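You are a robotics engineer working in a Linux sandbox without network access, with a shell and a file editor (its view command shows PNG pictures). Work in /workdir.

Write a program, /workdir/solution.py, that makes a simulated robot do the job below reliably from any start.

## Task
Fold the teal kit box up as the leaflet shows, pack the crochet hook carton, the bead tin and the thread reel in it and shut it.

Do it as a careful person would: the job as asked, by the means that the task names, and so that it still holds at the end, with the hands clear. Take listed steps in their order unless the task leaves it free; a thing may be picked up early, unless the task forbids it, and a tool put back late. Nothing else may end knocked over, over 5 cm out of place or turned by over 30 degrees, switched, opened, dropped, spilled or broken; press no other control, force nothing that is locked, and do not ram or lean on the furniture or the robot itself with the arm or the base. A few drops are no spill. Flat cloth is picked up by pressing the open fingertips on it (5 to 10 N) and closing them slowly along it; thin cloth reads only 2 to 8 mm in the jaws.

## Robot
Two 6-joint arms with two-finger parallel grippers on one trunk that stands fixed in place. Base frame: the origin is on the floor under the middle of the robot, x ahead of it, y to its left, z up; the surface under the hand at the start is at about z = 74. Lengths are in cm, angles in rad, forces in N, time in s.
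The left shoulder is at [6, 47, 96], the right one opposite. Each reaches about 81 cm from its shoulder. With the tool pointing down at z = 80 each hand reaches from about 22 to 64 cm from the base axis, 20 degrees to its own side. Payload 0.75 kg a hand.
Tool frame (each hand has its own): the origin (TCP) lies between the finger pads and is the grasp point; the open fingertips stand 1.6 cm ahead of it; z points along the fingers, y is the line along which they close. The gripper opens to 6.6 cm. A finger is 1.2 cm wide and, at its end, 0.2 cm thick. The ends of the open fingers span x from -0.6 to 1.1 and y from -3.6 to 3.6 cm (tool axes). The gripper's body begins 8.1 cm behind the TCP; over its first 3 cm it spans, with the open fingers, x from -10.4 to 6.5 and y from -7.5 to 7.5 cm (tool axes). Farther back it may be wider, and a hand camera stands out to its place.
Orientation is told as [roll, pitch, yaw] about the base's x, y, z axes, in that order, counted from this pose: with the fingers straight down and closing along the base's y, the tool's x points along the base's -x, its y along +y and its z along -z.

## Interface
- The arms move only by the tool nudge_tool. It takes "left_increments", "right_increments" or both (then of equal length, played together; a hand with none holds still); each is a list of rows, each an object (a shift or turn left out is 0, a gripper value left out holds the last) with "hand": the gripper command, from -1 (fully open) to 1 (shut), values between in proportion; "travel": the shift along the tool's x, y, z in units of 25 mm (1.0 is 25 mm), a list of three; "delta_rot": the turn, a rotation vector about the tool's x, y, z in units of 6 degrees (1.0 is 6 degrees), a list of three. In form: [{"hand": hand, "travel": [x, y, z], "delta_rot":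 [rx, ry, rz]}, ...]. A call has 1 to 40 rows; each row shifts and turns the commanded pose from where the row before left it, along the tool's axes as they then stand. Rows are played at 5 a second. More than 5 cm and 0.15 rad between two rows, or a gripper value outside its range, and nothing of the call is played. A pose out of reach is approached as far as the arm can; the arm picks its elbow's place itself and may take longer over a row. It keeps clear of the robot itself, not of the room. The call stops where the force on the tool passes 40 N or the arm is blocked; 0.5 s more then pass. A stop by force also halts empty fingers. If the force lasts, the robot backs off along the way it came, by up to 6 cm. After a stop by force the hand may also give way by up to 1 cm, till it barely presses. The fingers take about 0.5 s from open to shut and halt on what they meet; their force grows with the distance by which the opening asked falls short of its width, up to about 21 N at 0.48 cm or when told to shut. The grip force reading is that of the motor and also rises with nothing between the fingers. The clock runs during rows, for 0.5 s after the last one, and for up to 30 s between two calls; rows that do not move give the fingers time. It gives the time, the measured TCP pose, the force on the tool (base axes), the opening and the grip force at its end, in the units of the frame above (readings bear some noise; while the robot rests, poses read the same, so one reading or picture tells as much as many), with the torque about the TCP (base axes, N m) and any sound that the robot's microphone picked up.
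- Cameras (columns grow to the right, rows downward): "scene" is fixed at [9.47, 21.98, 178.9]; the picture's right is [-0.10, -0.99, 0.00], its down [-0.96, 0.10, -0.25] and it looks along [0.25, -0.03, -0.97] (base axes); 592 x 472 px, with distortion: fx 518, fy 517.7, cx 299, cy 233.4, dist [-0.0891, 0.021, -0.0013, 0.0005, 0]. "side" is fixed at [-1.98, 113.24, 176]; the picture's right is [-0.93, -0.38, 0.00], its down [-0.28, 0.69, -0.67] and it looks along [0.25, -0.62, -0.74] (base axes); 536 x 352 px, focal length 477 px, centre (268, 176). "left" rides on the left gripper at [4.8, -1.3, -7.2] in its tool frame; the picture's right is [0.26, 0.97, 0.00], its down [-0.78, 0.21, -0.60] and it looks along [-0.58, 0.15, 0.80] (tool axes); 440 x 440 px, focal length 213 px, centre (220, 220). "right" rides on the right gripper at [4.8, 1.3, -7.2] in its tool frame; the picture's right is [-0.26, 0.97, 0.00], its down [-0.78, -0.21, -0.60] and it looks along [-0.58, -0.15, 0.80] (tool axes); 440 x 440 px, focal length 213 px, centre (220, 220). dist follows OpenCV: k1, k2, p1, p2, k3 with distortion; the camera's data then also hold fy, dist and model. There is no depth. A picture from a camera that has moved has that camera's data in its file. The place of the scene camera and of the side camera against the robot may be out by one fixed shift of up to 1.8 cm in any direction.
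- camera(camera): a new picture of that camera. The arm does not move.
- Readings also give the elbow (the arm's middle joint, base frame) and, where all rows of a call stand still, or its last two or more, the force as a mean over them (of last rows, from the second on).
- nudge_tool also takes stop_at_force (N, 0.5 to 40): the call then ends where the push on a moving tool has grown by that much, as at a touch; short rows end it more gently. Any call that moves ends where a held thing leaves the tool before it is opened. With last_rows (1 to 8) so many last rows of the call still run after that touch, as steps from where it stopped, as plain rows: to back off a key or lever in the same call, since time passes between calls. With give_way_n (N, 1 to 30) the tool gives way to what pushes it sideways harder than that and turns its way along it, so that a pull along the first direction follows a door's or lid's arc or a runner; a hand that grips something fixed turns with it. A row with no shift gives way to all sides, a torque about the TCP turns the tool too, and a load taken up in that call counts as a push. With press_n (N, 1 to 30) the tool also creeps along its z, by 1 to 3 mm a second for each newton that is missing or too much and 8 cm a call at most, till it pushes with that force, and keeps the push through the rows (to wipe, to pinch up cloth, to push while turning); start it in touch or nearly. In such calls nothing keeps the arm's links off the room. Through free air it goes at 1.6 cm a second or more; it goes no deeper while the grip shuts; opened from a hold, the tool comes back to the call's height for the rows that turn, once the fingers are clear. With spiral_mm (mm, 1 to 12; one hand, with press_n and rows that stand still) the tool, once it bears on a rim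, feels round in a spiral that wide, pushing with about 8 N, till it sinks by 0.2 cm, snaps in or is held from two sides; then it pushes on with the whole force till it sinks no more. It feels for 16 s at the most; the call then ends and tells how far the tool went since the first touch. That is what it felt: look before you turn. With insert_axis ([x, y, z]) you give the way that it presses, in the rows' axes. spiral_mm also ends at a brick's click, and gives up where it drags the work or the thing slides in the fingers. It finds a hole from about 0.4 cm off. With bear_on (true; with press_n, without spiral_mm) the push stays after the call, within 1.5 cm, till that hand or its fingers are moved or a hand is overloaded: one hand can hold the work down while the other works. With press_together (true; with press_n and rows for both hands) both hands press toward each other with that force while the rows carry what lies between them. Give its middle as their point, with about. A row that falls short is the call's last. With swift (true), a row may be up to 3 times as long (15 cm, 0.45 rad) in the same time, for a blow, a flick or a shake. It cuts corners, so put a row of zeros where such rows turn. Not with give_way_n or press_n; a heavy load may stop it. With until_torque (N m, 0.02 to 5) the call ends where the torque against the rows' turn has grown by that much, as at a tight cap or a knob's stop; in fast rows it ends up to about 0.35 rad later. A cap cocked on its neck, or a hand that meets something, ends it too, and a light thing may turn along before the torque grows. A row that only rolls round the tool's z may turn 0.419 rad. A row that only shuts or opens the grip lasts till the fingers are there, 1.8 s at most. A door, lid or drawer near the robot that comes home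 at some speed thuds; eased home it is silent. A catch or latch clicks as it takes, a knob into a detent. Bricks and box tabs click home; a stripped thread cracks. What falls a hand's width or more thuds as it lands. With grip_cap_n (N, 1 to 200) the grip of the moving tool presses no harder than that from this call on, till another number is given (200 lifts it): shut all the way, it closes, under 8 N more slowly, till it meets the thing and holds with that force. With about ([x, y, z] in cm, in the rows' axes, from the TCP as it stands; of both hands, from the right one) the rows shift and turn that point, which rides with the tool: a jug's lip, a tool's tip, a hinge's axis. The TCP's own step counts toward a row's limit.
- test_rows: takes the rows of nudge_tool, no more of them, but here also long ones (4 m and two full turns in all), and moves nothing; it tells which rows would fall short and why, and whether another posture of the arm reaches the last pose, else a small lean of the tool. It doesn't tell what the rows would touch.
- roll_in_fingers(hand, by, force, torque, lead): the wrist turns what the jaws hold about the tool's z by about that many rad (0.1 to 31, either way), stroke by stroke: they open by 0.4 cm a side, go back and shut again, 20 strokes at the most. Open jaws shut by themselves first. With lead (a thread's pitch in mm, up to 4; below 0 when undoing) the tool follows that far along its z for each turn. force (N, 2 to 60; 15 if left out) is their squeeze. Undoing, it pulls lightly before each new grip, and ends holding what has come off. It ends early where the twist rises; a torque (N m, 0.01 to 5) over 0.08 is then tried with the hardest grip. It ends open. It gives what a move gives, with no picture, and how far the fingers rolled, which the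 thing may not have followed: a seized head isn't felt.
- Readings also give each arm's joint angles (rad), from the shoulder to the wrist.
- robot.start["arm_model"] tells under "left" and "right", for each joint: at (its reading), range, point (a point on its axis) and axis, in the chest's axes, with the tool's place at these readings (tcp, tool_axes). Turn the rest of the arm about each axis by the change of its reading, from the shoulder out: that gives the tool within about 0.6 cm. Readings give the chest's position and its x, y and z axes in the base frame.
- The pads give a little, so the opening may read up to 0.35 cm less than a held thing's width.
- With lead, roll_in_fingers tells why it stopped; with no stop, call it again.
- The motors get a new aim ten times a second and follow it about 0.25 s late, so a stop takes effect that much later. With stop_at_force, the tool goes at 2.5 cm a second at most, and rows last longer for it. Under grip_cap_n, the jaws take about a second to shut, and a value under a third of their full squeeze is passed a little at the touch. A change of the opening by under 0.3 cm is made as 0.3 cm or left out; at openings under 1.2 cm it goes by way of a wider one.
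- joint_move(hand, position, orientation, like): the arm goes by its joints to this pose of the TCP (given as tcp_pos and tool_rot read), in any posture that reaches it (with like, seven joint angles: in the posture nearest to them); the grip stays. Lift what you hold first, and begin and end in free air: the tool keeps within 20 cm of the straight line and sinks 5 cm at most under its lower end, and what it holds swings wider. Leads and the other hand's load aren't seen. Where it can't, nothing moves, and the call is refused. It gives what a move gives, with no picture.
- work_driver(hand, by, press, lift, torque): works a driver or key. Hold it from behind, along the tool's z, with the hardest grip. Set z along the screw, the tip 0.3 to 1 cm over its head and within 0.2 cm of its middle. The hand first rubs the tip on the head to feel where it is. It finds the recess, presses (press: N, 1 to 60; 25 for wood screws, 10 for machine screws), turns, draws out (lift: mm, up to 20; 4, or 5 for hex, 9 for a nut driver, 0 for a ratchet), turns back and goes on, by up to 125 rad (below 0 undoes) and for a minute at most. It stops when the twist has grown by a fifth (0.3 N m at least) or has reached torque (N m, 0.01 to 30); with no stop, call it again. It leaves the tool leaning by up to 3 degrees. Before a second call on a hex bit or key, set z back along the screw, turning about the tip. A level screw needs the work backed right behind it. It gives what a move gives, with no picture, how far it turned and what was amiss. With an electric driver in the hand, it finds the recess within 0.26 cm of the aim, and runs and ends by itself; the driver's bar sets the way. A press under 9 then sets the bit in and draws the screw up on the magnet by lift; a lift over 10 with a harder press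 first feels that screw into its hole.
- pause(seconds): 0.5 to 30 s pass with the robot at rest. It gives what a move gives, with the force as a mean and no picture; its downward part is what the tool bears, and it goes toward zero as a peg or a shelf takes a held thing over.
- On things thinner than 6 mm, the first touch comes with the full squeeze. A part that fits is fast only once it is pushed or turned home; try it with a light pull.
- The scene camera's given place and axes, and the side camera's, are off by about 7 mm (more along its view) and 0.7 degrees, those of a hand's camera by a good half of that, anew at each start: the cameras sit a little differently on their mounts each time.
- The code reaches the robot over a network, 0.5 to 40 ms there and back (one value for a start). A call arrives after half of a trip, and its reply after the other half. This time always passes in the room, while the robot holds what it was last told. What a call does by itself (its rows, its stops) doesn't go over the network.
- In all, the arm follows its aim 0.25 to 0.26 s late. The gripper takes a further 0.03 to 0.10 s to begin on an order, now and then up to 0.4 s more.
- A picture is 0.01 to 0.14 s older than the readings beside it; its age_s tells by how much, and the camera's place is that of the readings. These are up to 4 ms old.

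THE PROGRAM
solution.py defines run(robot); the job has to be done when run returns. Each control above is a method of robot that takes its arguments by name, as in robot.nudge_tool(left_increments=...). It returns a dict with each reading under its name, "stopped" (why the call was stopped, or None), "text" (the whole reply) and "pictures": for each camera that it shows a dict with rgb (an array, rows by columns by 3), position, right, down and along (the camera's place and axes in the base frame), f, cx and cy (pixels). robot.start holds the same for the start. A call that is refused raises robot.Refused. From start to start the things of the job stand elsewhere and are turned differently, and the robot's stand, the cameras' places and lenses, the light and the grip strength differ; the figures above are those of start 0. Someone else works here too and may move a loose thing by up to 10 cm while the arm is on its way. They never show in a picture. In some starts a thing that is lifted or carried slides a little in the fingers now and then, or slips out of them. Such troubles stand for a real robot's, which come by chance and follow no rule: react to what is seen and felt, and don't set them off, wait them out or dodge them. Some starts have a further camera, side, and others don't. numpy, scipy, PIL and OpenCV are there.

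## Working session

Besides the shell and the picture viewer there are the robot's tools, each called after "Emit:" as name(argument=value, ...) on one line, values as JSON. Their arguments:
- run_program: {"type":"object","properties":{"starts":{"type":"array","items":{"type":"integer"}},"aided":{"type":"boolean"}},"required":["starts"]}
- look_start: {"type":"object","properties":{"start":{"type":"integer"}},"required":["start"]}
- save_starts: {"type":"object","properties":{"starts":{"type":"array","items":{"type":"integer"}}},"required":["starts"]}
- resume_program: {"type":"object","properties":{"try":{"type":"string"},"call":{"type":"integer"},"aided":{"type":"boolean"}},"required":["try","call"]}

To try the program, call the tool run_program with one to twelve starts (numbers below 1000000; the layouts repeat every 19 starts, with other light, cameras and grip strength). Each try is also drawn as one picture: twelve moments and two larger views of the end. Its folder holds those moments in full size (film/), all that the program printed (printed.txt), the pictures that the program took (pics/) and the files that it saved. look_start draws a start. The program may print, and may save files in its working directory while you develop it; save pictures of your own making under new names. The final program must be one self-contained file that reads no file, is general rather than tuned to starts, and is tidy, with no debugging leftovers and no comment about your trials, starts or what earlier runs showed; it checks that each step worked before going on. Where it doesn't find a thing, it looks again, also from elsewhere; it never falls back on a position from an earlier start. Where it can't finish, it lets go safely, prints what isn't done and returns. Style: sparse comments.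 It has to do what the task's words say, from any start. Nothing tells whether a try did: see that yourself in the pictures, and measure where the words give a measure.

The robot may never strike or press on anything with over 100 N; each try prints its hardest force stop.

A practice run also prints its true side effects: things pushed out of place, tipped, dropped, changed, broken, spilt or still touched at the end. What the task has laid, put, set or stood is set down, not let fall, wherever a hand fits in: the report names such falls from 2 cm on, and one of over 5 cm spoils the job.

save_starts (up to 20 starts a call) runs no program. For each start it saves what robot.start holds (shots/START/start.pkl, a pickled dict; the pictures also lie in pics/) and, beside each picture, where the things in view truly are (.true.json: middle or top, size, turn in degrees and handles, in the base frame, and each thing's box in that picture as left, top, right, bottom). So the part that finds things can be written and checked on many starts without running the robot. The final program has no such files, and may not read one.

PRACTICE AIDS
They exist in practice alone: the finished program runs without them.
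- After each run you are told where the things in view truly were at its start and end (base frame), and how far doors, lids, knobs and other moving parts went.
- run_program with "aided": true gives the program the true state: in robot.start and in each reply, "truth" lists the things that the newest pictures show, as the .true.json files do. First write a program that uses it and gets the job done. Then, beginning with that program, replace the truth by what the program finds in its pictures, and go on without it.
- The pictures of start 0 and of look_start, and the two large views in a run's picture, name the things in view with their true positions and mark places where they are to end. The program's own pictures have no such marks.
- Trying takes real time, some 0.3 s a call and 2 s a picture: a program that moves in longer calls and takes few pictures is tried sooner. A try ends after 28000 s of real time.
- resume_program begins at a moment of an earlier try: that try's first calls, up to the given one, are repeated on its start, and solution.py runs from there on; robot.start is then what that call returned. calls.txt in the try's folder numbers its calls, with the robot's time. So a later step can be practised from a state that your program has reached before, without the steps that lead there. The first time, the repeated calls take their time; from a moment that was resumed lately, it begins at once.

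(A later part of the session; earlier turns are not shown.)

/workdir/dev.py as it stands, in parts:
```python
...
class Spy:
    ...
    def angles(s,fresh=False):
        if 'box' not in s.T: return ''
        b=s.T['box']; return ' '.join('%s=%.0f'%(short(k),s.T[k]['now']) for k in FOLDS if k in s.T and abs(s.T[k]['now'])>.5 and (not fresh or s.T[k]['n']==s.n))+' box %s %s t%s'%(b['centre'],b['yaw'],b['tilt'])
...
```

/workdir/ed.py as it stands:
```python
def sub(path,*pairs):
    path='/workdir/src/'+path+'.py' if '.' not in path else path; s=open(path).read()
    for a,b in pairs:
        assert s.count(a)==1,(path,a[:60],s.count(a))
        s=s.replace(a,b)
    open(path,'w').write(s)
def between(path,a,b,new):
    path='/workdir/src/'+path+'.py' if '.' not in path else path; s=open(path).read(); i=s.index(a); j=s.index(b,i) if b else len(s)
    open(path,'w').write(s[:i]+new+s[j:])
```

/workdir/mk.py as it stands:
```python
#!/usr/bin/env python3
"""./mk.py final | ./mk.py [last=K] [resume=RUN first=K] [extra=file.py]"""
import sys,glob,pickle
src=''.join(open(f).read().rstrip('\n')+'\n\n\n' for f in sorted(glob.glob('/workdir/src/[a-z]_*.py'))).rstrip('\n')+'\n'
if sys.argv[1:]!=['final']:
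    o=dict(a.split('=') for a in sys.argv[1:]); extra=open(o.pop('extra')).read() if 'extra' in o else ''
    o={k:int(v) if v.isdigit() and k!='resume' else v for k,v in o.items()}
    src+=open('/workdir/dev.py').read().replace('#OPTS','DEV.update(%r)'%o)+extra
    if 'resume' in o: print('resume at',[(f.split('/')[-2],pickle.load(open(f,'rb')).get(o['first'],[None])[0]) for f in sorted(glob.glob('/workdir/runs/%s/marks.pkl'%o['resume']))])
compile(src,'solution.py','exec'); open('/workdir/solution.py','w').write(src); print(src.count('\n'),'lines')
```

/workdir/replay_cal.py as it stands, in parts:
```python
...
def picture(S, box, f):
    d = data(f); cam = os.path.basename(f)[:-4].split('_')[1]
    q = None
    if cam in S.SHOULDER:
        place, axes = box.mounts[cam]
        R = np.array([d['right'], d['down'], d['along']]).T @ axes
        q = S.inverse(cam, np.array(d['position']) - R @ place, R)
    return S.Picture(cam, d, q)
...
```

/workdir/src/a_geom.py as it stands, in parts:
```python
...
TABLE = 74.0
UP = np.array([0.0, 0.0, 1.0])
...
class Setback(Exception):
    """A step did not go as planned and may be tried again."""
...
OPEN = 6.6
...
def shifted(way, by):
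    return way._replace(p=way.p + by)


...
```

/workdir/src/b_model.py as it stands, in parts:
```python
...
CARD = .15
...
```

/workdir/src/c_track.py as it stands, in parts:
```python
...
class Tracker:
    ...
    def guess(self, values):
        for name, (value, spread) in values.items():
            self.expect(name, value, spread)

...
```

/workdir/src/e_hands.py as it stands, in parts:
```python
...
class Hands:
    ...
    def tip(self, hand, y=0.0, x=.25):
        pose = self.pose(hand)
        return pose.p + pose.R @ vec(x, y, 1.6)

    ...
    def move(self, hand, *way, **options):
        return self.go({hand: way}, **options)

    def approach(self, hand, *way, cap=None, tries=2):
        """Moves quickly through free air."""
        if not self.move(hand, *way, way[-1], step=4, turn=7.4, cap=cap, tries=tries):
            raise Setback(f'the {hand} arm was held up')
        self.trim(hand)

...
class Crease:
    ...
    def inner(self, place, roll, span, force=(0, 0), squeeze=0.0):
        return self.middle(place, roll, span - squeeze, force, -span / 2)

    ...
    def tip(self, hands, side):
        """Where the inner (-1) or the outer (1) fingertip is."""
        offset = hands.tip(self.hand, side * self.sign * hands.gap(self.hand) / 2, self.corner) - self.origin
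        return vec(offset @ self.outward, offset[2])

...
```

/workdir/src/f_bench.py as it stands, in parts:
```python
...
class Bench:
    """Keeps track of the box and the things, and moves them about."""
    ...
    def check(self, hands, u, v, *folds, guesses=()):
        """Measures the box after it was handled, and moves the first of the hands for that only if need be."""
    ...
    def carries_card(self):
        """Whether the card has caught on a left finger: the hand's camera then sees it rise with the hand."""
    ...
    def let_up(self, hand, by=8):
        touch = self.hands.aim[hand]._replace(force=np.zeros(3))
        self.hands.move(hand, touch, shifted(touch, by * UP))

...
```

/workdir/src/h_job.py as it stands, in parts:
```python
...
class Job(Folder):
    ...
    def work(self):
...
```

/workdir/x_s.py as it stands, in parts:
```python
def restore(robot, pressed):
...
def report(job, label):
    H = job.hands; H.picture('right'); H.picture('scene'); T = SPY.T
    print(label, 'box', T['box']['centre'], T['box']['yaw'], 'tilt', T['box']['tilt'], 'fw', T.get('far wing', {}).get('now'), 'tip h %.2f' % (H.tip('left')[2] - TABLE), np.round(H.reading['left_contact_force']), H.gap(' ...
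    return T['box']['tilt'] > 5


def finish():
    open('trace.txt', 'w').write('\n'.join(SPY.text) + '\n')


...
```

```bash
cd /workdir && python3 - <<'E'
from ed import sub, between
between('f_bench','    def carries_card(self):','    def let_up(self',
'''    def carries_card(self):
        """Whether the card has caught on a left finger: the hand's camera then sees it rise with the hand."""
        hands, here = self.hands, self.hands.aim['left']
        before = hands.picture('left').largest_patch()
        if hands.tip('left')[2] > TABLE + 12 or before.mean() < .1:
            return False
        rose = hands.move('left', *[shifted(here, 4 * UP)] * 2, tries=1)
        change = before ^ hands.picture('left').largest_patch()
        hands.move('left', here)
        return rose and change.sum() < .03 * before.sum()

    def shed_card(self):
        """Presses a fingertip on which the card has caught back onto the table, till the card stays there."""
        hands, here, forces = self.hands, self.hands.aim['left'], [20, 23, 26]
        while self.carries_card():
            if not forces:
                raise Setback('the box has caught on a finger')
            touch = shifted(here, (TABLE + CARD - hands.tip('left')[2]) * UP)
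            hands.move('left', touch, *[touch._replace(force=-forces.pop(0) * UP)] * 3, step=1)
            hands.move('left', touch, here, step=1)

''')
sub('b_model',('''    def pixels(self, points):
''','''    def largest_patch(self):
        """Where the picture shows its largest patch of teal."""
        _, labels = cv2.connectedComponents(np.uint8(self.teal > .5))
        return labels == 1 + np.bincount(labels.ravel(), minlength=2)[1:].argmax()

    def pixels(self, points):
'''))
E
cat x_stuck_lib.py > x_s.py; cat >> x_s.py <<'E'


def run(robot):
    job, H, B, c, place = restore(robot, False)
    up = c.inner(place + (0, 7), 2, OPEN)
    H.approach('left', shifted(up, 1 * UP), up); H.approach('left', shifted(up, 1 * UP), up)
    carries = Bench.carries_card
    def loud(self):
        r = carries(self); print('carries', r, 'tilt', SPY.T['box']['tilt']); return r
    Bench.carries_card = loud
    B.guess({'x': (39, .1), 'y': (-1.5, .1), 'yaw': (3, .2), 'far wing': (27, 25)})
    try:
        job.check(('left', 'right'), 5, 23.5, 'far wing'); report(job, 'checked')
        job.STEPS = Job.STEPS[8:]; job.work()
    except Exception: print(traceback.format_exc()[-900:])
    print(SPY.trouble, SPY.angles()); finish()
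E
./mk.py extra=x_s.py
```

```text
2052 lines
```

Emit:
resume_program(try="087_start146", call=436, aided=true)

```text
start 146: the program ran to its end; ended at 1162 s after 259 calls; force stops 0; side effects: none; picture: runs/096_start146/film.png
truly, at the start (base frame, cm): teal kit box middle [36.1, 18.3, 74.1], turned -15.0 degrees; crochet hook carton middle [41.5, -16.4, 74.8], turned 21.0 degrees; teal kit box inside top [36.1, 18.4, 74.2], turned -15.0 degrees; bead tin middle [32.0, -7.1, 74.9], turned -87.0 degrees; thread reel middle [51.9, -3.5, 74.9], turned -118.0 degrees; teal kit box back wall middle [38.9, 29.1, 74.1], turned to 0.0 degrees (shut 90.0, open 0.0); teal kit box right back ear middle [49.8, 26.2, 74.1], turned to 0.0 degrees (shut 90.0, open 0.0); teal kit box right side middle [47.0, 15.5, 74.1], turned to 0.0 degrees (shut 90.0, open 0.0); teal kit box left back ear middle [28.0, 31.9, 74.1], turned to 0.0 degrees (shut 90.0, open 0.0); teal kit box left side middle [25.1, 21.2, 74.1], turned to 0.0 degrees (shut 90.0, open 0.0); teal kit box lid middle [41.6, 39.6, 74.1], turned to -0.0 degrees (shut 90.0, open 0.0); teal kit box front wall middle [33.2, 7.5, 74.1], turned to 0.0 degrees (shut 90.0, open 0.0); teal kit box right lid wing middle [51.8, 37.3, 74.1], turned to 0.0 degrees (shut 90.0, open 0.0); teal kit box right front ear middle [44.1, 4.7, 74.1], turned to 0.0 degrees (shut 90.0, open 0.0); teal kit box wall top middle [32.5, 4.7, 74.1], turned to -0.0 degrees (shut 90.0, open 0.0); teal kit box left lid wing middle [31.7, 42.6, 74.1], turned to 0.0 degrees (shut 90.0, open 0.0)
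truly, at the end (base frame, cm): teal kit box middle [37.7, -0.8, 74.1], turned 0.0 degrees; crochet hook carton middle [37.5, 2.4, 75.0], turned 0.0 degrees; teal kit box inside top [37.7, -0.7, 74.2], turned 0.0 degrees; bead tin middle [34.0, -3.0, 75.1], turned -111.0 degrees; thread reel middle [41.5, -2.9, 75.1], turned -119.0 degrees; small bead cup middle [44.0, -68.5, 75.3], turned -90.0 degrees; teal kit box wall top middle [37.7, -9.1, 79.5], turned to 95.2 degrees (shut 90.0, open 0.0); teal kit box left front ear middle [32.0, -9.1, 76.8], turned to 89.6 degrees (shut 90.0, open 0.0); cone seat middle [40.0, -78.0, 75.1], turned -90.0 degrees; teal kit box front wall middle [37.7, -9.3, 76.8], turned to 89.5 degrees (shut 90.0, open 0.0); teal kit box left back ear middle [31.9, 7.4, 76.8], turned to 89.5 degrees (shut 90.0, open 0.0); lime thread cone middle [49.0, -77.0, 79.9], turned -90.0 degrees; teal kit box inner wall middle [37.7, -8.8, 76.8], turned to 84.0 degrees (shut 90.0, open 0.0); teal kit box lid flap middle [37.7, -8.4, 76.8], turned to 86.2 degrees (shut 90.0, open 0.0); teal kit box back wall middle [37.7, 7.7, 76.8], turned to 87.9 degrees (shut 90.0, open 0.0)
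truly, parts that move: teal kit box back wall turns from 90 (shut) to 0 (open) degrees: 0 at the start, -2.5 to 90.5 on the way, 87.9 at the end; teal kit box right back ear turns from 90 (shut) to 0 (open) degrees: 0 at the start, 0 to 90.3 on the way, 89.5 at the end; teal kit box right side turns from 90 (shut) to 0 (open) degrees: 0 at the start, 0 to 89.8 on the way, 89.8 at the end; teal kit box left back ear turns from 90 (shut) to 0 (open) degrees: 0 at the start, 0 to 91.4 on the way, 89.5 at the end; teal kit box left side turns from 90 (shut) to 0 (open) degrees: 0 at the start, 0 to 89.8 on the way, 89.8 at the end; teal kit box lid turns from 90 (shut) to 0 (open) degrees: -0 at the start, -4.2 to 94.4 on the way, 93.7 at the end; teal kit box front wall turns from 90 (shut) to 0 (open) degrees: 0 at the start, 0 to 90.6 on the way, 89.5 at the end; teal kit box right lid wing turns from 90 (shut) to 0 (open) degrees: 0 at the start, 0 to 154.8 on the way, 89.4 at the end
carries True tilt 58
carries False tilt 0
checked box [37.1, -2.2, 74.1] 5.0 tilt 0 fw 23.5 tip h 18.90 [12. -4. -0.] 6.55
[] fw=90 t=95 iw=84 bw=88 l=94 fl=86 ns=90 nw=93 nfe=90 nbe=90 fs=90 fw=89 ffe=90 fbe=90 box [37.7, -0.8, 74.1] 0.0 t0
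```

```bash
cd /workdir && ./mk.py final && cp solution.py old/solution_097.py && rm -rf old/src_097 && cp -r src old/src_097 && diff old/solution_087.py solution.py; python3 -m pyflakes solution.py 2>/dev/null; grep -n "open(\|pickle\|truth\|print(" solution.py; ls runs | sed 's/.*_start//' | sort -nu | awk '$1>=152 && $1<=175' | tr '\n' ' '; ls shots | sort -n | awk '$1>=152 && $1<=175' | tr '\n' ' '
```

```text
1904 lines
272a273,277
>     def largest_patch(self):
>         """Where the picture shows its largest patch of teal."""
>         _, labels = cv2.connectedComponents(np.uint8(self.teal > .5))
>         return labels == 1 + np.bincount(labels.ravel(), minlength=2)[1:].argmax()
> 
1085a1091,1092
>         if not seen and hands[0] == 'left':
>             self.shed_card()
1087a1095,1115
> 
>     def carries_card(self):
>         """Whether the card has caught on a left finger: the hand's camera then sees it rise with the hand."""
>         hands, here = self.hands, self.hands.aim['left']
>         before = hands.picture('left').largest_patch()
>         if hands.tip('left')[2] > TABLE + 12 or before.mean() < .1:
>             return False
>         rose = hands.move('left', *[shifted(here, 4 * UP)] * 2, tries=1)
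>         change = before ^ hands.picture('left').largest_patch()
>         hands.move('left', here)
>         return rose and change.sum() < .03 * before.sum()
> 
>     def shed_card(self):
>         """Presses a fingertip on which the card has caught back onto the table, till the card stays there."""
>         hands, here, forces = self.hands, self.hands.aim['left'], [20, 23, 26]
>         while self.carries_card():
>             if not forces:
>                 raise Setback('the box has caught on a finger')
>             touch = shifted(here, (TABLE + CARD - hands.tip('left')[2]) * UP)
>             hands.move('left', touch, *[touch._replace(force=-forces.pop(0) * UP)] * 3, step=1)
>             hands.move('left', touch, here, step=1)
1894:                print(f'Stopped, as {trouble}. Not done: {", ".join(name for name, _ in self.STEPS[n:])}.')
1900:            print(f'The hands are not stowed: {trouble}.')
```

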